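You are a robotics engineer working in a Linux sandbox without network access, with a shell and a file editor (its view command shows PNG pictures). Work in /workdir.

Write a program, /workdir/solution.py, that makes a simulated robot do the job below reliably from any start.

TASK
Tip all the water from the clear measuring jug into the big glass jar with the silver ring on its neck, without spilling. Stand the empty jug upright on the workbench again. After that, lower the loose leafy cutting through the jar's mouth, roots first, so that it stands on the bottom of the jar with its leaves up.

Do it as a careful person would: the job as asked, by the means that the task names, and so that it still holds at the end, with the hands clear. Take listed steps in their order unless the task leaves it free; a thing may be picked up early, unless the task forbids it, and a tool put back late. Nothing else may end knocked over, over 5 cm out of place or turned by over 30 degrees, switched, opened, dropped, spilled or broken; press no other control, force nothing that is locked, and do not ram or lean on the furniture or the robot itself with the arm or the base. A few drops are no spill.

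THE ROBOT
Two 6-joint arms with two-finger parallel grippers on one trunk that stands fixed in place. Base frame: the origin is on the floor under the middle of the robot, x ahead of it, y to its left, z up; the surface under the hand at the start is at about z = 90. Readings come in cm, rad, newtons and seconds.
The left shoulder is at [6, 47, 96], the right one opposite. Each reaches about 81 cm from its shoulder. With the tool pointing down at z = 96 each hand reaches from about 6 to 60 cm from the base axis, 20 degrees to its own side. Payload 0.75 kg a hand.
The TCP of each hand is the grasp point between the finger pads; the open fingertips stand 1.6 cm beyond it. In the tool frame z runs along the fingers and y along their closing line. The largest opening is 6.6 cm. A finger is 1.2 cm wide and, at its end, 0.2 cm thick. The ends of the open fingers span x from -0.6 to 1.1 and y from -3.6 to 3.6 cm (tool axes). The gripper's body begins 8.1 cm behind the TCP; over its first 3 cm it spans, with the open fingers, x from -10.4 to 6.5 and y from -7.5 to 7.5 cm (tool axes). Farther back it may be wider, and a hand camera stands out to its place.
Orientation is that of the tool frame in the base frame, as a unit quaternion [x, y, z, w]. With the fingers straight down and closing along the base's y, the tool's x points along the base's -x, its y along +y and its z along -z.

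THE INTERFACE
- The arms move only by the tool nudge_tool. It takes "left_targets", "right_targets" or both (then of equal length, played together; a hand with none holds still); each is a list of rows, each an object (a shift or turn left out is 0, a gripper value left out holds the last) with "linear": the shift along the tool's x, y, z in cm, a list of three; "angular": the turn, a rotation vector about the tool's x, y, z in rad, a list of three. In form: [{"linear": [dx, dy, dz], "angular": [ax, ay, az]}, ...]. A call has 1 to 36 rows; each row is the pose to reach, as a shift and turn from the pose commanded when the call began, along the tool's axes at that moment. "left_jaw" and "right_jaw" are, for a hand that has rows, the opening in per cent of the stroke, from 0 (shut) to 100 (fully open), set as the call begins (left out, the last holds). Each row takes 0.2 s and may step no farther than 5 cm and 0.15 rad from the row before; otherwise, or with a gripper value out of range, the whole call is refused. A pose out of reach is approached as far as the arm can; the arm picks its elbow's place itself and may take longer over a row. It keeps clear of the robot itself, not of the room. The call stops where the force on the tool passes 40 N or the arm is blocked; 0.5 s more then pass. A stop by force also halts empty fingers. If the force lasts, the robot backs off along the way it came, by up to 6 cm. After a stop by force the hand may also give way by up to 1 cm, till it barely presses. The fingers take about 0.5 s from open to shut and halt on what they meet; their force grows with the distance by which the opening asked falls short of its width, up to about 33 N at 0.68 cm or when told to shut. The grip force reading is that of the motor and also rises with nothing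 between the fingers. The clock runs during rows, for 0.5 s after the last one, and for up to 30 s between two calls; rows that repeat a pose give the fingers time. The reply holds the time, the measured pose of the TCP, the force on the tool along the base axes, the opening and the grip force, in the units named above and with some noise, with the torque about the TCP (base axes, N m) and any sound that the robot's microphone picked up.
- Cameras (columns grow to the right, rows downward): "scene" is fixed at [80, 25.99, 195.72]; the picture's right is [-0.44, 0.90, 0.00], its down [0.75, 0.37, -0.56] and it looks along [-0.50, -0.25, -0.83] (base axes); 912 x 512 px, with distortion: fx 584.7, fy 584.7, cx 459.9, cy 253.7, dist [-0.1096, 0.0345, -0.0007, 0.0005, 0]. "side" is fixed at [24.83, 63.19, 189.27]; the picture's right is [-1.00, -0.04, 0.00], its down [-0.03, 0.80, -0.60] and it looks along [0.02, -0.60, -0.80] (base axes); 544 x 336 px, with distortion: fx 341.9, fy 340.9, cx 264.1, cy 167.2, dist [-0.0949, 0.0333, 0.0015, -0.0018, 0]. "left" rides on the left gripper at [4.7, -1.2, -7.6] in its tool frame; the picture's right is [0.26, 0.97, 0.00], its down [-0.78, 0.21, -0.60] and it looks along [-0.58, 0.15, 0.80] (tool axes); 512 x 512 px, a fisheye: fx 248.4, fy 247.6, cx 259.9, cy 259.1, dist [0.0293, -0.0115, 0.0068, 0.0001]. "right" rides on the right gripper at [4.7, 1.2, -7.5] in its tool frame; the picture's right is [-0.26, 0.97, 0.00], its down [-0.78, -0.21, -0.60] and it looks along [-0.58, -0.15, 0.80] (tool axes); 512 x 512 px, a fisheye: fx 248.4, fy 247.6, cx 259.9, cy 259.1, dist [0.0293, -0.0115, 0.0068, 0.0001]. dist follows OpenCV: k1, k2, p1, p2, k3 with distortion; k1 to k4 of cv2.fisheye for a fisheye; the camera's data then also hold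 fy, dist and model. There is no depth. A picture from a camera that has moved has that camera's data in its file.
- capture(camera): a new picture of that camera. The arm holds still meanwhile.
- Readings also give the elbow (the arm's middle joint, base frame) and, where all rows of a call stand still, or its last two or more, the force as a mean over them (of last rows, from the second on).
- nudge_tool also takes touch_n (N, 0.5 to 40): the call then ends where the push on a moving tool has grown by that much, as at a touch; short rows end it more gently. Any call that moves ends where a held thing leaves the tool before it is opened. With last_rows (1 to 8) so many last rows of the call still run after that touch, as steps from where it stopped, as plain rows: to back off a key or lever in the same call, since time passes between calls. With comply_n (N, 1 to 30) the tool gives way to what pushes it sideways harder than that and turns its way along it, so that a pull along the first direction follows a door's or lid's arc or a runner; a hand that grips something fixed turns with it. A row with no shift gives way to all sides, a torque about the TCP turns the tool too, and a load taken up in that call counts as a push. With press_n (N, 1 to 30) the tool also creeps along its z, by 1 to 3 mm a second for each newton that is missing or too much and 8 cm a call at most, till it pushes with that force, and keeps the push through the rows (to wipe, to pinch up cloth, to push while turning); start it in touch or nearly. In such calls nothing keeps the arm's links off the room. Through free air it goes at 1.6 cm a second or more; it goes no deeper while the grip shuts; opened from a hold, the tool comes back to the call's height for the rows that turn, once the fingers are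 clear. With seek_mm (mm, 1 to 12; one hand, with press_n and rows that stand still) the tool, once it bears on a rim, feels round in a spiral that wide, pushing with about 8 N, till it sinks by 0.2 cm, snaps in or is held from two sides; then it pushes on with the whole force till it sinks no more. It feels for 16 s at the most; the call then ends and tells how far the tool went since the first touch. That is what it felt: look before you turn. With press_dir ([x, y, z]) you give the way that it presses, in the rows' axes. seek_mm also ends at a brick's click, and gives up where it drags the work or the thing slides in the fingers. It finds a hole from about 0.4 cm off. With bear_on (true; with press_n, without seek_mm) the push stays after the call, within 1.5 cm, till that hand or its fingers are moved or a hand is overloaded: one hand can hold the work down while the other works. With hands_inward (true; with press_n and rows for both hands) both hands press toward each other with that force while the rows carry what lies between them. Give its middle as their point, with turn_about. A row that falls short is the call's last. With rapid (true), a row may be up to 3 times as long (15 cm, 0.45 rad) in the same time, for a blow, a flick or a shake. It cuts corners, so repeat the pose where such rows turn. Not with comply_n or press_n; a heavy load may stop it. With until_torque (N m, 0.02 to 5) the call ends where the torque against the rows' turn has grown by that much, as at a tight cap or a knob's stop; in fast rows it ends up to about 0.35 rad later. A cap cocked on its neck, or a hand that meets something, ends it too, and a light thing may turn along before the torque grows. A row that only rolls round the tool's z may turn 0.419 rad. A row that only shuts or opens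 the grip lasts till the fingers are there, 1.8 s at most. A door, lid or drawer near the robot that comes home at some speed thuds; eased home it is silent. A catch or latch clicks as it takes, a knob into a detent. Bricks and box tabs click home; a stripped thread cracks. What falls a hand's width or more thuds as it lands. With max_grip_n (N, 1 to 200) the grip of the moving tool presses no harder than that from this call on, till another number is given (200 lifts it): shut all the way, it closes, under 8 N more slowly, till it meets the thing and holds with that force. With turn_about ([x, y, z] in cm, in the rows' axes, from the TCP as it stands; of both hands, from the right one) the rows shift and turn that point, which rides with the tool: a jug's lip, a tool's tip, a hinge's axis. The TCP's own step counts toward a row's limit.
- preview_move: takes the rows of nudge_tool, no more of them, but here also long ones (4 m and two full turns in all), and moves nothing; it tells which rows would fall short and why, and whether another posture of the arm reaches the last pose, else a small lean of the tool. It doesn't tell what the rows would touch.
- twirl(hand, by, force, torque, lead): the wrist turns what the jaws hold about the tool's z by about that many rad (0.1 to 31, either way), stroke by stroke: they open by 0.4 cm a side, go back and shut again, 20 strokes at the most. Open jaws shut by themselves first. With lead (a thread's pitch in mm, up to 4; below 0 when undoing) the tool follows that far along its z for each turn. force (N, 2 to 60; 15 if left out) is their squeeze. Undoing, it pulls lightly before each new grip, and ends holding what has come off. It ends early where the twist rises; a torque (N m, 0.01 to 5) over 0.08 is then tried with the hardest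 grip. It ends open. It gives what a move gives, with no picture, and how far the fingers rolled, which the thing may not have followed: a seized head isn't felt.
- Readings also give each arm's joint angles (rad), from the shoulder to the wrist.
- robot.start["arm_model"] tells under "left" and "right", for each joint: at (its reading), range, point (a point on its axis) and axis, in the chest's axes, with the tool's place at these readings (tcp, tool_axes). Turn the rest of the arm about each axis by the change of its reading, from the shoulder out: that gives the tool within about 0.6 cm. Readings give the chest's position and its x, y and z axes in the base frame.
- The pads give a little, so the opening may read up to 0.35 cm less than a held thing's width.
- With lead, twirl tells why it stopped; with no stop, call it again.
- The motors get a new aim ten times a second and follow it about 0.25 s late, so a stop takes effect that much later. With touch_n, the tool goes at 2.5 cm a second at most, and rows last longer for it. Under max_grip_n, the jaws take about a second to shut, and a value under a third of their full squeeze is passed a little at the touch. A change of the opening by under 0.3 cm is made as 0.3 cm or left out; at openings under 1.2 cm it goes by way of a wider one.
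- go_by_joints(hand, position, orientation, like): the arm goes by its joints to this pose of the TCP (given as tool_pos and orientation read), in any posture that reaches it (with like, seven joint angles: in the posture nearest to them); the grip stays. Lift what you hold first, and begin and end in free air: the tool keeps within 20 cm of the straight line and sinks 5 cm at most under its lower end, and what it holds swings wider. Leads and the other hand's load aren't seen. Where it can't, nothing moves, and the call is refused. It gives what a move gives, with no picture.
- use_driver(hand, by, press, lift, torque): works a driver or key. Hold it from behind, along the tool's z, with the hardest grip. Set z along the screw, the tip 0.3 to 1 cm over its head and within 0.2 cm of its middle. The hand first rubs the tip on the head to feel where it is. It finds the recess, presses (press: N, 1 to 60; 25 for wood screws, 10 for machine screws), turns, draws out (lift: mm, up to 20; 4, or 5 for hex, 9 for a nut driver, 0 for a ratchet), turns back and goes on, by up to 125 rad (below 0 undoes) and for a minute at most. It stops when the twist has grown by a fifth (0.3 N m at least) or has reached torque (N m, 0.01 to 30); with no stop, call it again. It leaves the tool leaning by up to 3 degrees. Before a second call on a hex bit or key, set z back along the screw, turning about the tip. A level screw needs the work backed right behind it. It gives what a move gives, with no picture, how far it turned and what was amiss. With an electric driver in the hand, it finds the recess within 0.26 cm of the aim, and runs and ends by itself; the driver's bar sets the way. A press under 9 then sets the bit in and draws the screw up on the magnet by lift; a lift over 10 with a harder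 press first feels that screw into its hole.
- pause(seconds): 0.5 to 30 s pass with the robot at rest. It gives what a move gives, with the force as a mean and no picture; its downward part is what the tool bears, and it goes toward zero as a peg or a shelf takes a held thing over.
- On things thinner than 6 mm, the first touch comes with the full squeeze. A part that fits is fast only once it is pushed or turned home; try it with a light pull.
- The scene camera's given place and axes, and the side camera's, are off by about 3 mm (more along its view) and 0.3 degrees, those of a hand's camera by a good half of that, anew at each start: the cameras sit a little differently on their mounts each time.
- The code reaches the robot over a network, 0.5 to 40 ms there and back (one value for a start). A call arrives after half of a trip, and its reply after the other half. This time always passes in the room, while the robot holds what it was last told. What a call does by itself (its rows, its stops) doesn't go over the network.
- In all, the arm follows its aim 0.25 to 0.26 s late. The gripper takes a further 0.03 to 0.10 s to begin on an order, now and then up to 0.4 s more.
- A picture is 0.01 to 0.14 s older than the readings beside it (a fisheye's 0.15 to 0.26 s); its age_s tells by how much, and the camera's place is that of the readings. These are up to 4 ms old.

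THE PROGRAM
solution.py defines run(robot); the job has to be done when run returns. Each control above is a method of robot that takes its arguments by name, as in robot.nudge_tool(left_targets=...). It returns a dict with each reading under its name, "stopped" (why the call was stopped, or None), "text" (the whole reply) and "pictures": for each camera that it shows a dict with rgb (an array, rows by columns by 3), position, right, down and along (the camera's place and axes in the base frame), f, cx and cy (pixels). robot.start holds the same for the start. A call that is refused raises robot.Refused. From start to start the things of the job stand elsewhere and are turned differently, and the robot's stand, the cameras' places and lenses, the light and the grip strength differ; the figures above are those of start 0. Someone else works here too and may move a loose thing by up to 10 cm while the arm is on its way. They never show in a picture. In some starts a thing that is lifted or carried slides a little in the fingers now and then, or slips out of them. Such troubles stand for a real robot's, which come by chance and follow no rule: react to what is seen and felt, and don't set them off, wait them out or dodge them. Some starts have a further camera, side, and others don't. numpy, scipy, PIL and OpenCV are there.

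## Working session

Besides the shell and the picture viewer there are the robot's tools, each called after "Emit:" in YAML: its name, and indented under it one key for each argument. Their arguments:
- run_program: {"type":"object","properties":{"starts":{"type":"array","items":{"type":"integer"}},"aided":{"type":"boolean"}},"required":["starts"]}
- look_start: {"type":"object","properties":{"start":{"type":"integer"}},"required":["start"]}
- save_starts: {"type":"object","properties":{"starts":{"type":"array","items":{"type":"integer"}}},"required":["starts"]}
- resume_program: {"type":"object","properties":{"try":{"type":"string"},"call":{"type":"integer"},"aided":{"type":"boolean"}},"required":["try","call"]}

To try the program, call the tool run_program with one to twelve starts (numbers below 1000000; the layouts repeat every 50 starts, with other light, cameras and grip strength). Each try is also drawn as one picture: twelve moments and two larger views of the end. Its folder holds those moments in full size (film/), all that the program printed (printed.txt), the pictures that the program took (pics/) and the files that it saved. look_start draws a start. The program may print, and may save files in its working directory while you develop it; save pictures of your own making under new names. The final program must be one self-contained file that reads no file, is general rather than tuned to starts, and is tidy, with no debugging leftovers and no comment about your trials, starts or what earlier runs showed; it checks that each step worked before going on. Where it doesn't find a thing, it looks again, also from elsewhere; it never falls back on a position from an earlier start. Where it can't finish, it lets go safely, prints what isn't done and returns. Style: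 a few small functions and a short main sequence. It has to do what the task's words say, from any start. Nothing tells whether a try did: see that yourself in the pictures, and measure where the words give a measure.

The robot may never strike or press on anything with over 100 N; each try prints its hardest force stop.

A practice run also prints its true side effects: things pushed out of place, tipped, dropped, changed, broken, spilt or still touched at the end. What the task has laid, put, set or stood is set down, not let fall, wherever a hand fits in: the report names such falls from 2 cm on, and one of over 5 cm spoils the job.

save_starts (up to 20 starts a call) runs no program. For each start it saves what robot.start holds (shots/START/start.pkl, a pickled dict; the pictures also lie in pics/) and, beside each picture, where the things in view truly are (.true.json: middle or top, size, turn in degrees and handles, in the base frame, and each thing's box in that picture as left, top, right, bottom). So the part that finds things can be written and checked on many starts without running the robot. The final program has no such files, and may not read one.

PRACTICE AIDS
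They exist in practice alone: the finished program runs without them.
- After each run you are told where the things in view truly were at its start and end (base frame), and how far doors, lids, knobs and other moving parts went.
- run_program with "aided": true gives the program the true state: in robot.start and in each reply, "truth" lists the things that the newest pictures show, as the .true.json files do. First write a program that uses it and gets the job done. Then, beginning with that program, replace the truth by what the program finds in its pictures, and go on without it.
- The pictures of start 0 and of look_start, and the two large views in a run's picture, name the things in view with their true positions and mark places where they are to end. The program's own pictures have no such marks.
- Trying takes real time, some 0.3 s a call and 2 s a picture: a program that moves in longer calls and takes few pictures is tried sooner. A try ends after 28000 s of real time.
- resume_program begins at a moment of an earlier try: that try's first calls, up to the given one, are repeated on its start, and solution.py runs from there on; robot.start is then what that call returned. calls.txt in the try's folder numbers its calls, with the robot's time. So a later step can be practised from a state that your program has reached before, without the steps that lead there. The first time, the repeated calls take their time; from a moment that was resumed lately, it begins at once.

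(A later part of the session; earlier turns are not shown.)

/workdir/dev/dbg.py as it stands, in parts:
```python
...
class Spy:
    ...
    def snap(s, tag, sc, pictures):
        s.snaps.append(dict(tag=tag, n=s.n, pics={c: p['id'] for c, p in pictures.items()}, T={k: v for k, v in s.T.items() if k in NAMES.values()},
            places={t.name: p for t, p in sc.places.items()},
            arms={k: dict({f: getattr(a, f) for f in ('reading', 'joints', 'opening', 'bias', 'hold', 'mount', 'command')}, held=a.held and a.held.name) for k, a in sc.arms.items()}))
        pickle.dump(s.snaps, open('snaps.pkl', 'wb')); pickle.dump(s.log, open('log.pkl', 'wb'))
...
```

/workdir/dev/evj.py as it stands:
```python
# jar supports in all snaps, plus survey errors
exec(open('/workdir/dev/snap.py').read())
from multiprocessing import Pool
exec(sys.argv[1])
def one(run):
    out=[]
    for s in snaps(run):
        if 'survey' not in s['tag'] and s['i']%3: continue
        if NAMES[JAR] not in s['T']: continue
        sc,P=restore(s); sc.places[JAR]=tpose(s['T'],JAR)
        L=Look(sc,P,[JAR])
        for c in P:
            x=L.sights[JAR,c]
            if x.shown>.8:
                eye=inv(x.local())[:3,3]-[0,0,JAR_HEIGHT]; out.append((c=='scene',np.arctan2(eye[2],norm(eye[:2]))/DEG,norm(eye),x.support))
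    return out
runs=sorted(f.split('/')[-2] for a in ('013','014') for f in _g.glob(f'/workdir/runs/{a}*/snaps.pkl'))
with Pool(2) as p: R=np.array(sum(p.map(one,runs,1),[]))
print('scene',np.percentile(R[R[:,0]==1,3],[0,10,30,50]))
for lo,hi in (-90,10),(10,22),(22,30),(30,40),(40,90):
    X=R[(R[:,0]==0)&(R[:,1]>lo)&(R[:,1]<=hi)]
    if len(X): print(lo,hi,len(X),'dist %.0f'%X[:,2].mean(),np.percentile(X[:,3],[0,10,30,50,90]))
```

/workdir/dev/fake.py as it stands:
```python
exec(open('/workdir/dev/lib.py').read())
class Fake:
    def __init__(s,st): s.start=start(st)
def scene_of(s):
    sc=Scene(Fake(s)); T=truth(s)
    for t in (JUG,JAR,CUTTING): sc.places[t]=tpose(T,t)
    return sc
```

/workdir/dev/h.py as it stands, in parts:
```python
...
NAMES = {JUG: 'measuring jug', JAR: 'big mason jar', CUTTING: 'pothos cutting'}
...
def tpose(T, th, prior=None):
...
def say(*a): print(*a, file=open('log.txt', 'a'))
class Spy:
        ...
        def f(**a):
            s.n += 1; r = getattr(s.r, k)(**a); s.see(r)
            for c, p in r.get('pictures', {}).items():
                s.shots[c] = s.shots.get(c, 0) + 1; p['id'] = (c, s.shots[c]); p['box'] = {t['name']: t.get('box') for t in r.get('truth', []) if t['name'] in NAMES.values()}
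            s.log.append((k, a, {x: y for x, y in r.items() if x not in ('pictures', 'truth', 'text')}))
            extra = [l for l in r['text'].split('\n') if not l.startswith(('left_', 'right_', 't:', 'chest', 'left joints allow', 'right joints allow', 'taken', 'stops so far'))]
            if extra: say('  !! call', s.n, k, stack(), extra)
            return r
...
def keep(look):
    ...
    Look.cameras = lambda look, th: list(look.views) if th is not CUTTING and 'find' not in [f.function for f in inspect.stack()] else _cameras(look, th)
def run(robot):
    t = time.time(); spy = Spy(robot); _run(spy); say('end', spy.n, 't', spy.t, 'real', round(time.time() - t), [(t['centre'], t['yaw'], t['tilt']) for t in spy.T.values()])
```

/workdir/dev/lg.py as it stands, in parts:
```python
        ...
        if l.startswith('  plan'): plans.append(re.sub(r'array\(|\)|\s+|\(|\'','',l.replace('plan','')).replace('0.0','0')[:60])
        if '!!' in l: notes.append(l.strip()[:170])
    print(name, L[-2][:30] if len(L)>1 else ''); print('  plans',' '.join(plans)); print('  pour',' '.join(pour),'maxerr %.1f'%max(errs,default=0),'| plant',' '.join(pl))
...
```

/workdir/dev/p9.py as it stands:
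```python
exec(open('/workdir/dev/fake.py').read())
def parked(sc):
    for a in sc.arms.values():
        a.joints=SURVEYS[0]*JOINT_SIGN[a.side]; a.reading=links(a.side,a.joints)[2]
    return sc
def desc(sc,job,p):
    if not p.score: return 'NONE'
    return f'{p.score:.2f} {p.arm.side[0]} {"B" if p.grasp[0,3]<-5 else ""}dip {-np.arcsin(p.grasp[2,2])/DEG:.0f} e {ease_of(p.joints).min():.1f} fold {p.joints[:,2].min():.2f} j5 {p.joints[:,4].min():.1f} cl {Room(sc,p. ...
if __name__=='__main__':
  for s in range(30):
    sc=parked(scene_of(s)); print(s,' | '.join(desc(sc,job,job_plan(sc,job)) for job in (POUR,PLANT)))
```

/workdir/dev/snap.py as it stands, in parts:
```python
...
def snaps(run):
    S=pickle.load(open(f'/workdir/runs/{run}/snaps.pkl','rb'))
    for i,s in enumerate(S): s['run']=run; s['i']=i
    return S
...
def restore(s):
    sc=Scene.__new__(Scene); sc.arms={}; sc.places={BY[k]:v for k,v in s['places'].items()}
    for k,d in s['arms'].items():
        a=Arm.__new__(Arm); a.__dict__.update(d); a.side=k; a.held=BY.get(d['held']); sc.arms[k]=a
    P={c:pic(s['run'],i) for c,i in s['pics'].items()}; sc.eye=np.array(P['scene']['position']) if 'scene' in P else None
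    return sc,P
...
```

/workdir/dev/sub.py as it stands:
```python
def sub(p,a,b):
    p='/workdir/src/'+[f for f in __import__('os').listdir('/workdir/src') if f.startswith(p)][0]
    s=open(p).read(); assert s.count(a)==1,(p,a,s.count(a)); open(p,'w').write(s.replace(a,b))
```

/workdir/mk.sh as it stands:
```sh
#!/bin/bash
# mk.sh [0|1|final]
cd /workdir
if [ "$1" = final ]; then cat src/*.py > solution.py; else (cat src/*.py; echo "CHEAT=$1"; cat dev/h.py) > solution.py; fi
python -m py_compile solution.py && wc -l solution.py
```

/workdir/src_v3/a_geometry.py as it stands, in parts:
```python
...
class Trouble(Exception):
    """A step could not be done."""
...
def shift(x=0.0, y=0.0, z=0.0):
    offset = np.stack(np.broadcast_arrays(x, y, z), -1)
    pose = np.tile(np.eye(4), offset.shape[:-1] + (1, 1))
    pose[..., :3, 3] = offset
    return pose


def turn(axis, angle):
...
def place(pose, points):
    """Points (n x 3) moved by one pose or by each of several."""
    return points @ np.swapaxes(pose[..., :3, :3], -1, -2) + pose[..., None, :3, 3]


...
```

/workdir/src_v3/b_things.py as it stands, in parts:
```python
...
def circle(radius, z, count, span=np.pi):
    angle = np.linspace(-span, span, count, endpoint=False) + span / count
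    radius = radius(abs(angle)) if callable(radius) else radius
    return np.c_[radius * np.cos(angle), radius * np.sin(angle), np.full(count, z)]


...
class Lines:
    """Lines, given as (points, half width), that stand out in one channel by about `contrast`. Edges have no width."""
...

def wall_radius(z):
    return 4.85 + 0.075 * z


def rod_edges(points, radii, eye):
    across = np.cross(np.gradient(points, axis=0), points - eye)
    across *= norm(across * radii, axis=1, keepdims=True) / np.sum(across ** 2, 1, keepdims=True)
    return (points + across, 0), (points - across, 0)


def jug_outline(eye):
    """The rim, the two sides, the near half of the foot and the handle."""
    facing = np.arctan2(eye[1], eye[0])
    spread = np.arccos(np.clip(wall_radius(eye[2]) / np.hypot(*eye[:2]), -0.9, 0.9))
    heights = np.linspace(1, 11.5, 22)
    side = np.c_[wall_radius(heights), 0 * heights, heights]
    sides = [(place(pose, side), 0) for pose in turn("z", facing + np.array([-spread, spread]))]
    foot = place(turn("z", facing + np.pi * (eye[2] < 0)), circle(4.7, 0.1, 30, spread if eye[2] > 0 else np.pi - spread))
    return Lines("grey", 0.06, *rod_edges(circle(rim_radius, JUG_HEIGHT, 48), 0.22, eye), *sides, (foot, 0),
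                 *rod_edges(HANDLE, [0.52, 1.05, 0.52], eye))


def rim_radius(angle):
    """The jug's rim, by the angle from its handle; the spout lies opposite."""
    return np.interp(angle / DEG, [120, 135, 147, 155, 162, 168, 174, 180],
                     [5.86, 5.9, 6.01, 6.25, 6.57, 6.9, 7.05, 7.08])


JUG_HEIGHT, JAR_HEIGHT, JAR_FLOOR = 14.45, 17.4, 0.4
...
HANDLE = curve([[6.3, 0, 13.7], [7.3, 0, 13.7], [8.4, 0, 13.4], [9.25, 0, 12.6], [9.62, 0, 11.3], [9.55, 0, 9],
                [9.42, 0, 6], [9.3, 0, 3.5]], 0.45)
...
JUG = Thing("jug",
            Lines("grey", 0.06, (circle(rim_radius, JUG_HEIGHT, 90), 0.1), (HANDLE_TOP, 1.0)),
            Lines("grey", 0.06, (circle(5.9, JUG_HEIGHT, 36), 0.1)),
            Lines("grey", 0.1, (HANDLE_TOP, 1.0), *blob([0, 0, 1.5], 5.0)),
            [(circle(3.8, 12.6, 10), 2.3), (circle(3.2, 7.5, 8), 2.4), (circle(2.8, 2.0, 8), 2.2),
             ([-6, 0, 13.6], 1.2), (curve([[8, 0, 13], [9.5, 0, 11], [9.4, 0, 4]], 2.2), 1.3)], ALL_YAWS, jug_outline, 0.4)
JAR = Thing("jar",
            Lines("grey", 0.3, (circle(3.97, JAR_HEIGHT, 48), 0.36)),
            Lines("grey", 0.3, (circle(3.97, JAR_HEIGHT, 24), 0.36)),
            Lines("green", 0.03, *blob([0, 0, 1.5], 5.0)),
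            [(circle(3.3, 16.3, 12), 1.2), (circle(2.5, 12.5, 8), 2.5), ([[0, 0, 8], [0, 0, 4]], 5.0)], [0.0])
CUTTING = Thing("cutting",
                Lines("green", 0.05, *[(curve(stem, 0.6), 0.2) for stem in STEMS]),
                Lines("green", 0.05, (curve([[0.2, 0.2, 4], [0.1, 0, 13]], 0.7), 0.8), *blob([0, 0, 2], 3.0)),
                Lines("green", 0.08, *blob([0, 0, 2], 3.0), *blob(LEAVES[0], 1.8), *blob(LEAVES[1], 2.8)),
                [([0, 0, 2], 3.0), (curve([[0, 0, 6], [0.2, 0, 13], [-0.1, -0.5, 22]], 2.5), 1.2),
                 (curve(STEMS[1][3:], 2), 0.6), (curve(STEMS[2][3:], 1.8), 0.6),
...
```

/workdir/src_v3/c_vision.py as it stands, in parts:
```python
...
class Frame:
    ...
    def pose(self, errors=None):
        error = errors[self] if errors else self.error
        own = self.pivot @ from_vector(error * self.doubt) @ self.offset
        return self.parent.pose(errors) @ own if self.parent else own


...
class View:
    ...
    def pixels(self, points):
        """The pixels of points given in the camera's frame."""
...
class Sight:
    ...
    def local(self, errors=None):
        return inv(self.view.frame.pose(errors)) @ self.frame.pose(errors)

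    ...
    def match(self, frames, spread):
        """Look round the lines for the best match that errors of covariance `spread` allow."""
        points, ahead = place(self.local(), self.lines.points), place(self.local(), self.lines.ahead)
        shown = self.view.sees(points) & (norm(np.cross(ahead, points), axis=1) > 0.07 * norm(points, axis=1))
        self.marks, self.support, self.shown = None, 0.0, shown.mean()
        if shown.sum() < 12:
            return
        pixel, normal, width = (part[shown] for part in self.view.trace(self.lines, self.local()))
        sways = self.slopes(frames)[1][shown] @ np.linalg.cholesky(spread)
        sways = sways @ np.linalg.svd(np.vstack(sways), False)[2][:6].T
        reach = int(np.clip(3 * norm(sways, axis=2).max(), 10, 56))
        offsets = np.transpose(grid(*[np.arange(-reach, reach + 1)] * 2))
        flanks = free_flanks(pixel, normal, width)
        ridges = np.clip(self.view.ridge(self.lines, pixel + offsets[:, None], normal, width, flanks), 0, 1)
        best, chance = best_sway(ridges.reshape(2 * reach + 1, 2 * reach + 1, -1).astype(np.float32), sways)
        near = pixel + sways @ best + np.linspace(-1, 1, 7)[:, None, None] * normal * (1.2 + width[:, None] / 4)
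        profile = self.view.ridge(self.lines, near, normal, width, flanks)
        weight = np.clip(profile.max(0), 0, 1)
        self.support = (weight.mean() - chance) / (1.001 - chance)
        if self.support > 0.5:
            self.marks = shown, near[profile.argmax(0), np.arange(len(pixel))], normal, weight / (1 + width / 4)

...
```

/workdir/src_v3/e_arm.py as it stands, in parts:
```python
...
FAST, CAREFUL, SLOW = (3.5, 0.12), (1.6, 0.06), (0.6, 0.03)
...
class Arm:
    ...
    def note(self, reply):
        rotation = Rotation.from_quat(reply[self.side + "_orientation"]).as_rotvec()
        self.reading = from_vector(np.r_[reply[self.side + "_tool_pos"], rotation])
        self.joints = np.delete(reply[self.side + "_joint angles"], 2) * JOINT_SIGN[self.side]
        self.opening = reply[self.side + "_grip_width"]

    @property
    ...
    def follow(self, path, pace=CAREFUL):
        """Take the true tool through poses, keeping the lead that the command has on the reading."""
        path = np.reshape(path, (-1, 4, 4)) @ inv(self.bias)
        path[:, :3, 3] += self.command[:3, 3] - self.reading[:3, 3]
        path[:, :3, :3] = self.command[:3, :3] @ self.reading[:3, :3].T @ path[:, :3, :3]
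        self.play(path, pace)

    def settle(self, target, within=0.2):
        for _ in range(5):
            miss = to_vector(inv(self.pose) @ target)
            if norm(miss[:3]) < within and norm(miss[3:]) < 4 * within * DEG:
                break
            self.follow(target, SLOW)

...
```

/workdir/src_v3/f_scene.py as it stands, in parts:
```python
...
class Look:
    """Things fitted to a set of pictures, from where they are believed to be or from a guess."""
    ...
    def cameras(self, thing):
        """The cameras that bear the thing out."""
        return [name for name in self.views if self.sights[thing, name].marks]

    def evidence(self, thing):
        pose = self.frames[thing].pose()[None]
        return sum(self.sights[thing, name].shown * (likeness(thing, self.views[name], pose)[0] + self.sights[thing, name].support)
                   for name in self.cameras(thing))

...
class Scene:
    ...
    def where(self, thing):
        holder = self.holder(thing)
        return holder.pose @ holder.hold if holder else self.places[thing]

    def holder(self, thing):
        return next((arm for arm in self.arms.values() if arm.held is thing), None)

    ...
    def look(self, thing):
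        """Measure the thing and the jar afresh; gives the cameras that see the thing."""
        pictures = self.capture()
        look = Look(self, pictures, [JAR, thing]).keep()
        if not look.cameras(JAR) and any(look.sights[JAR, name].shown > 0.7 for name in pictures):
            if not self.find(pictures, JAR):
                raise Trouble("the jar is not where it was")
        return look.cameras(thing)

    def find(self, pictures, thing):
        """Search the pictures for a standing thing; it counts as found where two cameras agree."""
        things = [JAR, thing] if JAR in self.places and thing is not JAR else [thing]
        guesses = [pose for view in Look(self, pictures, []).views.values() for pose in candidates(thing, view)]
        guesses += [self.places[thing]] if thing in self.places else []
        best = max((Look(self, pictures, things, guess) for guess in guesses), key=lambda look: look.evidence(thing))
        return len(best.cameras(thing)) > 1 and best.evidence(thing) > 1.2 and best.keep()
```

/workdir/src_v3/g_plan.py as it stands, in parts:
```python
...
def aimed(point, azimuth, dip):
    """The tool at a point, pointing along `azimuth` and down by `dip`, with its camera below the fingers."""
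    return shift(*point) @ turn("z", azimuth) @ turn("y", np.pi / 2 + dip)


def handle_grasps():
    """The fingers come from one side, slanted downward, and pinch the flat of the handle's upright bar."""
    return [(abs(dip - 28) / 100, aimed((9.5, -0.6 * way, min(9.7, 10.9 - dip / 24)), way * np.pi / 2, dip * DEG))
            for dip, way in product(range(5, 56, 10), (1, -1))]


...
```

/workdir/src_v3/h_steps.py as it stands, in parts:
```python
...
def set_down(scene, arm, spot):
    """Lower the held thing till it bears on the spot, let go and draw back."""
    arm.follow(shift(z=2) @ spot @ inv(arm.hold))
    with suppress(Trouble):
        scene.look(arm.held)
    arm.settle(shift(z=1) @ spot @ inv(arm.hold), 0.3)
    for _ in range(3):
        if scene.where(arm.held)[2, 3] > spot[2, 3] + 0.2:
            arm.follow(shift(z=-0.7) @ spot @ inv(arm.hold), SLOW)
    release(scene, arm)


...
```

View /workdir/pics/a.png

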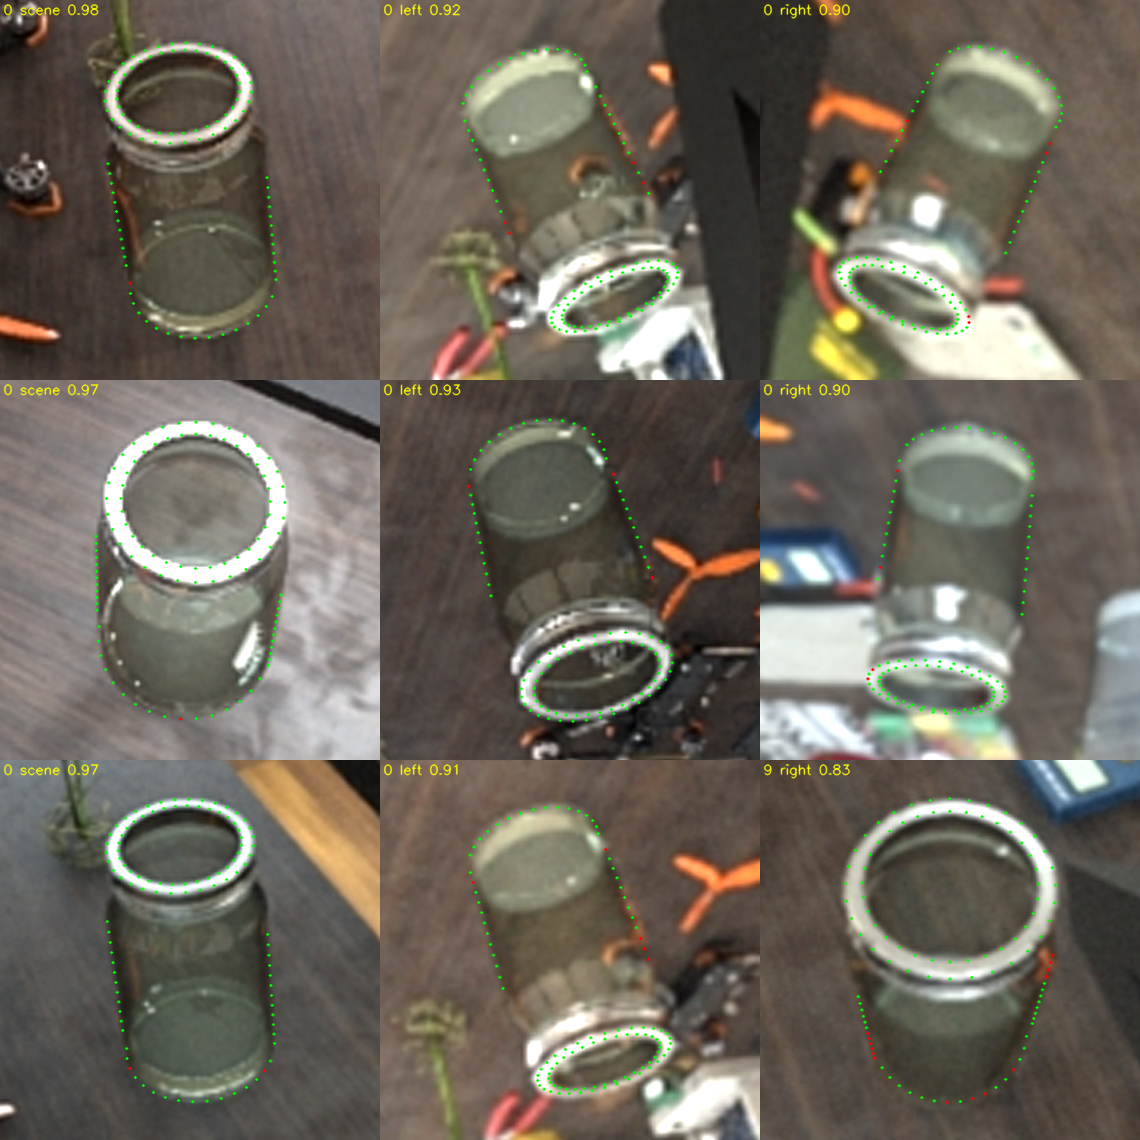

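```bash
cd /workdir; python dev/ev.py 013 014 ; python - <<'E'
exec(open('/workdir/dev/sub.py').read())
sub('b','''def jug_outline(eye):
    """The rim, the two sides, the near half of the foot and the handle."""
    facing = np.arctan2(eye[1], eye[0])
    spread = np.arccos(np.clip(wall_radius(eye[2]) / np.hypot(*eye[:2]), -0.9, 0.9))
    heights = np.linspace(1, 11.5, 22)
    side = np.c_[wall_radius(heights), 0 * heights, heights]
    sides = [(place(pose, side), 0) for pose in turn("z", facing + np.array([-spread, spread]))]
    foot = place(turn("z", facing + np.pi * (eye[2] < 0)), circle(4.7, 0.1, 30, spread if eye[2] > 0 else np.pi - spread))
    return Lines("grey", 0.06, *rod_edges(circle(rim_radius, JUG_HEIGHT, 48), 0.22, eye), *sides, (foot, 0),
                 *rod_edges(HANDLE, [0.52, 1.05, 0.52], eye))
''','''def wall_edges(radius, flare, count, eye):
    """The two sides of a vessel's wall, and the arc of its foot between them."""
    facing = np.arctan2(eye[1], eye[0])
    spread = np.arccos(np.clip((radius + flare * eye[2]) / np.hypot(*eye[:2]), -0.9, 0.9))
    heights = np.linspace(1, 11.5, count)
    sides = place(turn("z", facing + np.array([-spread, spread])), np.c_[radius + flare * heights, 0 * heights, heights])
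    foot = circle(radius - 0.15, 0.1, count * 4 // 3, spread if eye[2] > 0 else np.pi - spread)
    return (sides[0], 0), (sides[1], 0), (place(turn("z", facing + np.pi * (eye[2] < 0)), foot), 0)


def jug_outline(eye):
    return Lines("grey", 0.06, *rod_edges(circle(rim_radius, JUG_HEIGHT, 48), 0.22, eye),
                 *wall_edges(4.85, 0.075, 22, eye), *rod_edges(HANDLE, [0.52, 1.05, 0.52], eye))


def jar_outline(eye):
    return Lines("grey", 0.1, (circle(3.62, JAR_HEIGHT, 32), 0), (circle(4.33, JAR_HEIGHT, 32), 0),
                 *wall_edges(5.0, 0, 12, eye))
''')
sub('b','''def wall_radius(z):
    return 4.85 + 0.075 * z


''','')
sub('b','([[0, 0, 8], [0, 0, 4]], 5.0)], [0.0])','([[0, 0, 8], [0, 0, 4]], 5.0)], [0.0], jar_outline)')
E
python dev/ev.py 013 014; python dev/evj.py pass
cat > dev/t2.py <<'E'
# mean outward residual of each part of the jar
exec(open('/workdir/dev/snap.py').read())
R=[]
for run in ['014_start0','014_start1','014_start6','014_start9','014_start29']:
    for s in snaps(run)[::2]:
        sc,P=restore(s); sc.places[JAR]=tpose(s['T'],JAR); L=Look(sc,P,[JAR])
        for c in P:
            x=L.sights[JAR,c]
            if x.marks and x.support>.8:
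                sh,marks,normal,w=x.marks; p=x.lines.points; px=x.view.pixels(place(x.local(),p))[sh]
                q=p.copy(); q[:,:2]*=1+.1/norm(q[:,:2],axis=1)[:,None]; d=np.sum((x.view.pixels(place(x.local(),q))[sh]-px)*normal,1)*10
                q=p+[0,0,.1]; dz=np.sum((x.view.pixels(place(x.local(),q))[sh]-px)*normal,1)*10
                part=np.digitize(np.arange(len(p)),[32,64,88])[sh]
                R+=list(np.c_[part,np.sum((marks-px)*normal,1),d,dz,w,np.full(len(w),norm(x.local()[:3,3]))][w>.7])
R=np.array(R)
for far in 0,1:
  for k in range(4):
    X=R[(R[:,0]==k)&((R[:,5]>45)==far)]; print(far,k,len(X),'dr,dz',np.linalg.lstsq(X[:,2:4],X[:,1])[0],'rms',X[:,1].std().round(2))
E
python dev/t2.py
```

```text
jug standing  54 xy [0.18 0.3  0.35] z [-0.33 -0.03  0.08] sup [0.47 0.55 0.81] [-0.13  0.13  0.66] [0.63 0.76 0.86] t 3.7
jug held  52 xy [0.29 0.78 1.44] z [-0.85 -0.01  0.74] sup [0.54 0.68 0.82] [0.08 0.37 0.69] [0.57 0.73 0.83] t 3.2
jug held near 69 xy [0.31 0.61 1.5 ] z [-1.75 -0.08  0.72] sup [0.44 0.68 0.85] [0.2  0.53 0.66] [0.26 0.49 0.7 ] t 3.0
cutting standing  52 xy [ 0.24  0.43 11.81] z [-0.41 -0.04  0.08] sup [0.03 0.7  1.  ] [0.44 0.54 0.71] [0.48 0.67 0.92] t 2.6
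cutting held  25 xy [0.38 0.76 1.29] z [-0.51 -0.09  0.47] sup [0.95 0.97 1.  ] [0.44 0.56 0.88] [0.68 0.78 0.89] t 2.2
cutting held near 59 xy [0.25 0.41 0.59] z [-1.12 -0.17  0.22] sup [0.58 0.91 0.99] [0.37 0.69 0.91] [0.48 0.66 0.84] t 2.5
014_start0 8 jug True tilt 21 err [ 0.97  1.15 -1.75] rot [-0. -6.  1.] 0.87*0.2 0.65*0.9 0.30*0.8 J 0.00*0.0 0.97*1.0 1.00*1.0
014_start9 12 jug True tilt 56 err [-0.38  1.2  -0.62] rot [-3. -3. -4.] 0.95*0.2 0.66*0.9 0.26*0.4 J 0.00*0.0 0.98*1.0 0.92*1.0
013_start1 10 jug True tilt 73 err [-0.19  0.86  0.07] rot [ 1. -1.  3.] 0.83*0.2 0.76*0.8 0.51*0.6 J 0.00*0.2 0.69*1.0 0.95*1.0
014_start0 9 jug True tilt 28 err [ 0.73  0.13 -0.17] rot [ 1. -2.  1.] 0.91*0.2 0.72*0.8 0.65*0.8 J 0.00*0.0 0.99*1.0 1.00*1.0
013_start9 11 jug True tilt 107 err [ 0.65 -0.3   0.15] rot [ 2. -1.  2.] 0.82*0.2 0.55*0.8 0.94*0.4 J 0.00*0.0 0.93*1.0 0.97*0.6
014_start9 8 jug True tilt 11 err [-0.64  0.21  0.5 ] rot [-1. -1.  1.] 0.65*0.2 0.20*0.8 0.86*0.8 J 0.00*0.0 0.94*1.0 0.95*1.0
Still running in the background as job /tmp/bash_jobs.1000/ebae4331a8f1 (pid 4334).
```

```bash
sleep 60; cat /tmp/bash_jobs.1000/ebae4331a8f1/stdout | tail -n +13; cat /tmp/bash_jobs.1000/ebae4331a8f1/stderr; ps aux | grep python | head; env | grep -i thread
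```

```text
jug standing  54 xy [0.41 0.6  0.76] z [-0.35  0.08  0.19] sup [0.08 0.23 0.74] [0.12 0.22 0.62] [0.55 0.74 0.87] t 5.0
jug held  52 xy [0.4  0.74 2.56] z [-0.68  0.17  0.66] sup [-0.03  0.55  0.79] [0.1  0.16 0.67] [0.63 0.75 0.84] t 4.3
jug held near 69 xy [0.41 0.73 1.19] z [-1.04  0.19  0.84] sup [0.46 0.6  0.82] [0.15 0.48 0.63] [0.37 0.49 0.68] t 4.0
cutting standing  52 xy [ 0.33  0.54 11.51] z [-0.37  0.    0.16] sup [0.02 0.69 0.98] [0.04 0.53 0.74] [0.49 0.67 0.92] t 3.5
cutting held  25 xy [0.37 0.76 1.06] z [-0.33  0.06  0.52] sup [0.95 0.96 1.  ] [0.51 0.56 0.87] [0.74 0.78 0.88] t 3.2
cutting held near 59 xy [0.28 0.51 0.8 ] z [-0.72 -0.02  0.54] sup [0.55 0.91 1.  ] [0.43 0.69 0.9 ] [0.44 0.66 0.84] t 3.4
014_start1 13 jug True tilt 45 err [0.33 1.14 0.79] rot [-1.  0.  1.] 0.70*0.3 0.48*0.8 0.67*0.8 J 0.16*0.3 0.74*0.9 0.95*1.0
014_start6 8 jug True tilt 23 err [-0.21  1.08  0.35] rot [1. 2. 2.] 0.85*0.3 0.49*0.9 0.75*0.8 J 0.29*0.3 0.84*1.0 0.99*1.0
013_start29 14 jug True tilt 81 err [ 0.51 -0.79 -1.04] rot [-0. -7. -2.] 0.77*0.4 0.15*0.9 0.73*0.9 J 0.00*0.1 0.59*1.0 0.77*1.0
013_start6 7 jug True tilt 44 err [ 0.4  -0.81 -0.18] rot [ 0.  0. -9.] 0.80*0.3 0.54*0.9 0.75*0.8 J 0.00*0.1 0.58*1.0 0.98*1.0
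013_start6 6 jug True tilt 17 err [ 0.33 -0.77  0.24] rot [-0.  2. -9.] 0.69*0.4 0.64*0.7 0.78*0.9 J 0.00*0.1 0.81*1.0 0.97*1.0
013_start29 39 cutting True tilt 5 err [-0.19  0.78  0.05] rot [-0.  1. -0.] 0.97*0.4 0.58*0.8 0.00*0.1 J 0.00*0.0 0.78*0.9 0.48*0.4
agent     4596  0.0  0.0   4320  2648 ?        S    15:50   0:00 grep python
```

```bash
cat /tmp/bash_jobs.1000/ebae4331a8f1/stdout | tail -n +25; cat /tmp/bash_jobs.1000/ebae4331a8f1/stderr
```

```text
scene [0.5  0.87 0.92 0.95]
-90 10 8 dist 46 [0.43 0.51 0.55 0.61 0.85]
10 22 28 dist 66 [0.29 0.54 0.63 0.87 0.94]
22 30 77 dist 55 [0.58 0.78 0.83 0.87 0.95]
30 40 21 dist 42 [0.69 0.8  0.84 0.85 0.97]
40 90 58 dist 36 [0.43 0.63 0.7  0.74 0.86]
0 0 218 dr,dz [ 0.01 -0.01] rms 0.65
0 1 205 dr,dz [-0.02  0.  ] rms 0.83
0 2 119 dr,dz [-0.   0.4] rms 0.74
0 3 76 dr,dz [-0.    0.01] rms 0.61
1 0 4104 dr,dz [-0.05  0.01] rms 0.52
1 1 4070 dr,dz [ 0.06 -0.05] rms 0.69
1 2 2661 dr,dz [-0.05 -1.1 ] rms 0.56
1 3 1821 dr,dz [-0.11  0.13] rms 0.7
```

```bash
cd /workdir; cp src_v3/b_things.py src/; python - <<'E'
exec(open('/workdir/dev/sub.py').read())
sub('b','''def rim_radius(angle):''','''def jar_outline(eye):
    """The flat top of the ring, which looks narrower where it is seen at a slant."""
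    ring = circle(3.97, JAR_HEIGHT, 48)
    across = np.cross(np.gradient(ring, axis=0), ring - eye)
    return Lines("grey", 0.2, (ring, 0.36 * norm(across[:, :2], axis=1) / norm(across, axis=1)))


def rim_radius(angle):''')
sub('b','([[0, 0, 8], [0, 0, 4]], 5.0)], [0.0])','([[0, 0, 8], [0, 0, 4]], 5.0)], [0.0], jar_outline)')
s=open('dev/snap.py').read()
if 'OMP' not in s: open('dev/snap.py','w').write("import os; os.environ['OMP_NUM_THREADS']=os.environ['OPENBLAS_NUM_THREADS']='1'\nimport cv2; cv2.setNumThreads(1)\n"+s)
E
time python dev/ev.py 013 014
```

```text
jug standing  54 xy [0.2  0.33 0.49] z [-0.24 -0.01  0.24] sup [0.43 0.5  0.82] [-0.19  0.1   0.59] [0.65 0.79 0.86] t 1.7
jug held  52 xy [0.27 0.57 1.88] z [-0.86 -0.08  0.71] sup [0.53 0.63 0.79] [0.04 0.39 0.7 ] [0.65 0.72 0.83] t 1.5
jug held near 69 xy [0.32 0.59 0.93] z [-0.64 -0.05  0.8 ] sup [0.48 0.68 0.81] [0.26 0.55 0.65] [0.24 0.45 0.69] t 1.5
cutting standing  52 xy [ 0.23  0.43 12.03] z [-0.43 -0.03  0.15] sup [0.03 0.69 1.  ] [0.44 0.54 0.71] [0.46 0.66 0.93] t 1.3
cutting held  25 xy [0.45 0.93 1.79] z [-0.56 -0.09  0.49] sup [0.95 0.98 1.  ] [0.47 0.55 0.89] [0.73 0.77 0.9 ] t 1.0
cutting held near 59 xy [0.22 0.4  0.7 ] z [-1.15 -0.19  0.1 ] sup [0.59 0.91 1.  ] [0.37 0.67 0.91] [0.52 0.66 0.84] t 1.1
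014_start0 10 jug True tilt 45 err [-0.53  0.76 -0.21] rot [-0. -2. -4.] 0.87*0.2 0.65*0.7 0.54*0.8 J 0.00*0.0 1.00*1.0 1.00*1.0
014_start9 15 jug True tilt 102 err [ 0.62 -0.6   0.25] rot [1. 2. 3.] 0.77*0.2 0.59*0.9 1.00*0.4 J 0.00*0.0 0.91*1.0 0.92*0.7
014_start0 9 jug True tilt 28 err [-0.38  0.75 -0.48] rot [ 0. -3. -4.] 0.99*0.2 0.68*0.8 0.53*0.8 J 0.00*0.0 1.00*1.0 1.00*1.0
013_start1 10 jug True tilt 73 err [-0.11  0.82 -0.58] rot [ 1. -3.  1.] 0.83*0.3 0.73*0.8 0.43*0.6 J 0.00*0.2 0.75*1.0 0.96*1.0
014_start6 12 jug True tilt 69 err [-0.41  0.6  -0.64] rot [ 2. -1.  0.] 0.79*0.3 0.51*0.9 0.40*0.6 J 0.00*0.2 0.77*1.0 1.00*1.0
014_start6 23 cutting True tilt 2 err [ 0.24  0.66 -0.03] rot [ 0.  1. -1.] 1.00*0.3 0.91*0.6 0.87*1.0 J 0.00*0.0 1.00*1.0 1.00*1.0
real	3m54.467s
user	6m54.681s
sys	0m22.339s
```

```bash
cd /workdir; cat > dev/evf.py <<'E'
# supports when the believed place is wrong
exec(open('/workdir/dev/snap.py').read())
from multiprocessing import Pool
def one(run):
    out=[]; rng=np.random.default_rng(1)
    for s in snaps(run):
        if not s['tag'].endswith('grip'): continue
        th=CUTTING if s['tag'].startswith('plant') else JUG
        sc,P=restore(s); d=rng.uniform(3.5,10); a=rng.uniform(0,7); tr=tpose(s['T'],th)
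        own=min(sc.arms,key=lambda k:norm(sc.arms[k].reading[:3,3]-tr[:3,3]-[0,0,12])); oth='left' if own=='right' else 'right'
        sc.places[th]=shift(d*np.cos(a),d*np.sin(a))@tr@turn('z',rng.normal()*.1)
        L=Look(sc,P,[JAR,th]); e=norm(L.frames[th].pose()[:2,3]-tr[:2,3])
        out.append([th is JUG,d,e]+[L.sights[th,c].support for c in (own,oth,'scene')])
    return out
runs=sorted(f.split('/')[-2] for a in sys.argv[1:] for f in _g.glob(f'/workdir/runs/{a}*/snaps.pkl'))
with Pool(2) as p: R=np.array(sum(p.map(one,runs,1),[]))
for j in 1,0:
    X=R[(R[:,0]==j)&(R[:,2]>1.5)]; print(j,len(X),(R[:,0]==j).sum(),*[np.percentile(X[:,k],[50,80,90,100]) for k in (3,4,5)])
    print(X[X[:,3]>.4])
E
time python dev/evf.py 013 014
```

```text
1 45 54 [0.3  0.47 0.51 0.79] [0.36 0.64 0.75 0.88] [0.21 0.29 0.3  0.82]
[[ 1.    8.88  8.56  0.51  0.7  -0.03]
 [ 1.    6.83  5.32  0.41  0.63  0.29]
 [ 1.    8.88  8.88  0.44  0.46  0.21]
 [ 1.    6.83  2.69  0.49  0.77  0.23]
 [ 1.    5.64  2.2   0.79  0.74 -0.01]
 [ 1.    7.67  4.57  0.42  0.59  0.3 ]
 [ 1.    6.83  2.82  0.45  0.53  0.58]
 [ 1.    8.88  8.88  0.47  0.26  0.21]
 [ 1.    6.83  4.35  0.63  0.09  0.01]
 [ 1.    9.67  9.67  0.44  0.35  0.29]
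 [ 1.    8.88  8.88  0.46  0.36  0.04]
 [ 1.    6.45  3.59  0.51  0.63  0.16]
 [ 1.    4.82  2.47  0.49  0.61  0.18]
 [ 1.    6.83  6.83  0.5   0.36  0.19]
 [ 1.    9.67 11.46  0.51  0.06  0.15]
 [ 1.    8.88 10.18  0.66  0.2   0.23]]
0 24 43 [0.69 0.94 0.98 1.  ] [0.53 0.91 0.92 0.93] [0.33 0.8  0.89 0.99]
[[ 0.    5.64  1.9   0.86  0.    0.08]
 [ 0.    5.64  2.08  1.    0.92  0.15]
 [ 0.    6.45  3.02  0.8   0.93  0.45]
 [ 0.    5.32  2.42  0.93 -0.13  0.76]
 [ 0.    7.48  6.27  1.    0.05  0.41]
 [ 0.    7.67  6.92  0.73  0.06  0.03]
 [ 0.    6.45  3.77  0.77  0.48  0.88]
 [ 0.    4.82  2.31  0.93  0.78  0.79]
 [ 0.    5.64  2.85  0.98  0.86  0.71]
 [ 0.    5.64  3.61  0.94  0.    0.12]
 [ 0.    6.45  3.07  0.98  0.    0.82]
 [ 0.    6.45  7.94  0.61  0.91  0.05]
 [ 0.    6.45  2.59  0.65  0.54  0.91]
 [ 0.    9.75  6.44  0.82  0.92  0.74]]
real	0m50.953s
user	1m27.399s
sys	0m5.454s
```

```bash
cd /workdir; python - <<'E'
exec(open('/workdir/dev/sub.py').read())
sub('c','if self.support > 0.5:','if self.support > 0.42:')
E
time python dev/ev.py 013 014
```

```text
jug standing  54 xy [0.2  0.36 0.49] z [-0.24 -0.01  0.24] sup [0.46 0.5  0.81] [-0.19  0.1   0.59] [0.65 0.79 0.86] t 1.2
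jug held  52 xy [0.28 0.59 2.03] z [-0.93 -0.06  0.68] sup [0.5  0.62 0.79] [0.02 0.39 0.71] [0.67 0.74 0.84] t 1.0
jug held near 69 xy [0.29 0.66 1.2 ] z [-0.54 -0.05  0.8 ] sup [0.52 0.68 0.82] [0.42 0.55 0.66] [0.37 0.5  0.67] t 1.1
cutting standing  52 xy [ 0.22  0.44 12.06] z [-0.42 -0.04  0.21] sup [0.03 0.69 0.99] [0.47 0.54 0.71] [0.46 0.66 0.93] t 0.9
cutting held  25 xy [0.46 0.93 1.75] z [-0.56 -0.09  0.49] sup [0.97 0.98 1.  ] [0.47 0.55 0.89] [0.73 0.77 0.9 ] t 0.7
cutting held near 59 xy [0.23 0.41 0.71] z [-1.15 -0.17  0.1 ] sup [0.55 0.91 1.  ] [0.44 0.67 0.92] [0.49 0.67 0.83] t 0.8
013_start9 8 jug True tilt 53 err [-0.71  0.96 -0.43] rot [-6. -4. -1.] 0.92*0.2 0.69*0.7 0.52*0.4 J 0.00*0.0 1.00*1.0 0.96*1.0
013_start9 10 jug True tilt 78 err [ 0.82 -0.35 -0.13] rot [ 5. -1.  1.] 0.82*0.3 0.60*0.7 0.76*0.5 J 0.00*0.0 0.99*1.0 0.91*0.3
013_start1 10 jug True tilt 73 err [-0.15  0.87  0.16] rot [-0. -1.  2.] 0.72*0.3 0.70*0.9 0.49*0.6 J 0.09*0.3 0.75*1.0 0.96*1.0
014_start9 15 jug True tilt 102 err [ 0.59 -0.45  0.11] rot [1. 2. 2.] 0.78*0.2 0.64*0.9 1.00*0.4 J 0.00*0.0 0.91*1.0 0.90*0.6
014_start0 8 jug True tilt 21 err [-0.22  0.69 -0.53] rot [ 0. -3. -3.] 0.94*0.2 0.69*1.0 0.67*0.9 J 0.00*0.0 1.00*1.0 1.00*1.0
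014_start9 14 jug True tilt 81 err [ 0.62  0.34 -0.52] rot [ 1. -1. -0.] 0.77*0.2 0.66*0.9 0.86*0.5 J 0.00*0.0 0.94*1.0 0.00*0.1
real	2m52.593s
user	4m52.614s
sys	0m16.779s
```

```bash
cd /workdir; python - <<'E'
exec(open('/workdir/dev/sub.py').read())
sub('f','''    def evidence(self, thing):''','''    def doubts(self, thing):
        """Whether the thing may have been moved: the fixed camera misses it, or one camera alone bears it out."""
        fixed = self.sights[thing, "scene"]
        return len(self.cameras(thing)) < 2 or (fixed.shown > 0.5 and fixed.support < 0.55)

    def evidence(self, thing):''')
sub('f','''        look = Look(self, pictures, [JAR, thing]).keep()
        if not look.cameras(JAR) and any(look.sights[JAR, name].shown > 0.7 for name in pictures):
            if not self.find(pictures, JAR):
                raise Trouble("the jar is not where it was")
        return look.cameras(thing)
''','''        look = Look(self, pictures, [JAR, thing])
        if any([self.find(pictures, other) for other in (JAR, thing) if look.doubts(other) and not self.holder(other)]):
            look = Look(self, pictures, [JAR, thing])
        if not look.cameras(JAR) and any(look.sights[JAR, name].shown > 0.7 for name in pictures):
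            raise Trouble("the jar is not where it was")
        return look.keep().cameras(thing)
''')
sub('e','''        self.opening = reply[self.side + "_grip_width"]
''','''        self.opening, self.upthrust = reply[self.side + "_grip_width"], reply[self.side + "_ft_force"][2]
''')
sub('h','''    """Lower the held thing till it bears on the spot, let go and draw back."""
    arm.follow(shift(z=2) @ spot @ inv(arm.hold))
    with suppress(Trouble):
        scene.look(arm.held)
    arm.settle(shift(z=1) @ spot @ inv(arm.hold), 0.3)
    for _ in range(3):
        if scene.where(arm.held)[2, 3] > spot[2, 3] + 0.2:
            arm.follow(shift(z=-0.7) @ spot @ inv(arm.hold), SLOW)
    release(scene, arm)
''','''    """Lower the held thing till it pushes on the spot harder than friction does, let go and draw back."""
    arm.follow(shift(z=2.2) @ spot @ inv(arm.hold))
    friction = arm.upthrust
    with suppress(Trouble):
        scene.look(arm.held)
    arm.settle(shift(z=1.2) @ spot @ inv(arm.hold), 0.3)
    for _ in range(12):
        height = scene.where(arm.held)[2, 3] - spot[2, 3]
        if height < -1 or arm.upthrust > np.interp(height, [0.3, 1.5], [friction + 3, 25]):
            break
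        arm.follow(shift(z=height - 0.4) @ spot @ inv(arm.hold), SLOW)
    release(scene, arm)
''')
sub('g','return [(abs(dip - 28) / 100, aimed((9.5,','return [((abs(dip - 25) / 40) ** 2, aimed((9.5,')
s=open('dev/h.py').read()
s=s.replace("def run(robot):","""_release = release
def release(sc, arm):
    s = sc.robot; th = arm.held
    if th and NAMES[th] in s.T: say('  release', th.name, 'est z %.2f' % (sc.where(th)[2, 3] - 90), 'true', s.T[NAMES[th]]['foot_top_z'][0] - 90, 'tilt', s.T[NAMES[th]]['tilt'], 'Fz', [r[arm.side + '_ft_force'][2] for k, a, r in s.log[-14:] if k == 'nudge_tool'])
    _release(sc, arm)
def run(robot):""")
open('dev/h.py','w').write(s)
s=open('dev/lg.py').read()
s=s.replace("if '!!' in l:","if '!!' in l or 'release' in l:")
open('dev/lg.py','w').write(s)
E
python dev/p9.py; ./mk.sh 0
```

```text
0 0.10 l dip 55 e 0.2 fold 0.88 j5 0.8 cl 6.1 | 0.22 r Bdip 5 e 0.7 fold 1.22 j5 0.5 cl 4.6
1 0.13 l dip 5 e 0.2 fold 0.78 j5 0.4 cl 2.9 | 0.29 r dip 2 e 0.8 fold 1.14 j5 0.5 cl 1.5
2 0.84 l dip 15 e 0.9 fold 1.20 j5 0.5 cl 4.4 | 0.41 r dip 12 e 0.7 fold 1.07 j5 0.5 cl 2.0
3 0.42 l dip 35 e 0.7 fold 1.09 j5 0.6 cl 5.8 | 0.45 r dip 12 e 0.8 fold 1.12 j5 0.5 cl 2.3
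4 0.70 l dip 35 e 0.8 fold 1.13 j5 0.6 cl 7.3 | 0.48 r dip 12 e 0.8 fold 1.11 j5 0.5 cl 2.1
5 0.93 l dip 15 e 1.0 fold 1.21 j5 0.7 cl 4.4 | 0.49 r dip 12 e 0.8 fold 1.15 j5 0.5 cl 2.0
6 0.29 l dip 45 e 0.6 fold 1.05 j5 0.8 cl 1.8 | 0.65 r dip 12 e 1.0 fold 1.20 j5 0.5 cl 2.1
7 0.78 l dip 5 e 1.0 fold 1.21 j5 0.6 cl 2.9 | 0.23 r Bdip 20 e 0.8 fold 1.13 j5 0.5 cl 4.6
8 0.33 l dip 45 e 0.4 fold 0.96 j5 0.7 cl 6.8 | 0.66 r dip 22 e 1.0 fold 1.20 j5 0.8 cl 2.6
9 0.72 l dip 35 e 0.9 fold 1.16 j5 0.5 cl 7.1 | 0.06 l Bdip 35 e 0.2 fold 0.80 j5 0.7 cl 4.6
10 0.44 l dip 55 e 0.8 fold 1.12 j5 0.6 cl 6.4 | 0.09 r dip 2 e 0.4 fold 0.92 j5 0.5 cl 1.2
11 0.70 l dip 35 e 0.8 fold 1.47 j5 0.5 cl 5.7 | 0.36 r dip 12 e 0.6 fold 1.04 j5 0.4 cl 2.2
12 0.40 l dip 5 e 0.5 fold 1.11 j5 0.4 cl 2.9 | 0.30 r dip 2 e 0.9 fold 1.17 j5 0.5 cl 1.6
13 0.64 l dip 35 e 1.0 fold 1.35 j5 0.5 cl 6.6 | 0.19 r Bdip 5 e 0.7 fold 1.19 j5 0.7 cl 4.7
14 0.52 l dip 55 e 0.9 fold 1.26 j5 0.7 cl 6.4 | 0.27 r Bdip 20 e 0.9 fold 1.21 j5 0.5 cl 4.6
15 0.48 l dip 35 e 0.5 fold 1.09 j5 0.4 cl 4.0 | 0.25 r dip 12 e 0.4 fold 0.97 j5 0.4 cl 2.2
16 0.64 r dip 35 e 0.9 fold 1.21 j5 0.5 cl 2.1 | 0.74 r dip 22 e 1.0 fold 1.22 j5 0.9 cl 2.6
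17 0.83 l dip 35 e 1.0 fold 1.60 j5 0.5 cl 3.5 | 0.28 r dip 12 e 0.5 fold 0.99 j5 0.4 cl 2.0
18 0.55 l dip 55 e 1.3 fold 1.29 j5 0.6 cl 6.4 | 0.37 r dip 12 e 0.5 fold 1.02 j5 0.4 cl 2.0
19 0.39 l dip 35 e 0.5 fold 0.99 j5 0.5 cl 4.1 | 0.17 r Bdip 20 e 0.6 fold 1.07 j5 0.4 cl 4.6
20 0.68 l dip 25 e 0.7 fold 1.08 j5 0.7 cl 5.8 | 0.18 r dip 2 e 0.5 fold 1.02 j5 0.5 cl 1.6
21 0.91 l dip 15 e 1.2 fold 1.26 j5 0.7 cl 4.4 | 0.30 r Bdip -10 e 1.0 fold 1.62 j5 0.5 cl 4.7
22 0.75 l dip 5 e 1.0 fold 1.19 j5 0.6 cl 2.9 | 0.36 r dip 12 e 0.7 fold 1.08 j5 0.4 cl 2.0
23 0.71 l dip 45 e 1.0 fold 1.19 j5 0.7 cl 2.4 | 0.62 r dip 12 e 1.0 fold 1.25 j5 0.5 cl 2.0
24 0.62 l dip 25 e 0.6 fold 1.14 j5 0.6 cl 5.2 | 0.10 r dip 2 e 0.3 fold 0.90 j5 0.4 cl 1.5
25 0.76 l dip 5 e 1.3 fold 1.29 j5 0.8 cl 2.9 | 0.49 r dip 12 e 1.0 fold 1.20 j5 0.5 cl 2.0
26 NONE | 0.04 r dip 2 e 0.1 fold 0.73 j5 0.3 cl 1.5
27 0.78 l dip 45 e 1.0 fold 1.27 j5 0.6 cl 6.8 | 0.57 r dip 12 e 0.9 fold 1.16 j5 0.5 cl 2.0
28 0.84 l dip 35 e 1.1 fold 1.45 j5 0.5 cl 5.2 | 0.17 r dip 12 e 0.3 fold 0.88 j5 0.3 cl 2.0
29 NONE | 0.58 r dip 12 e 0.8 fold 1.14 j5 0.5 cl 2.1
1208 solution.py
```

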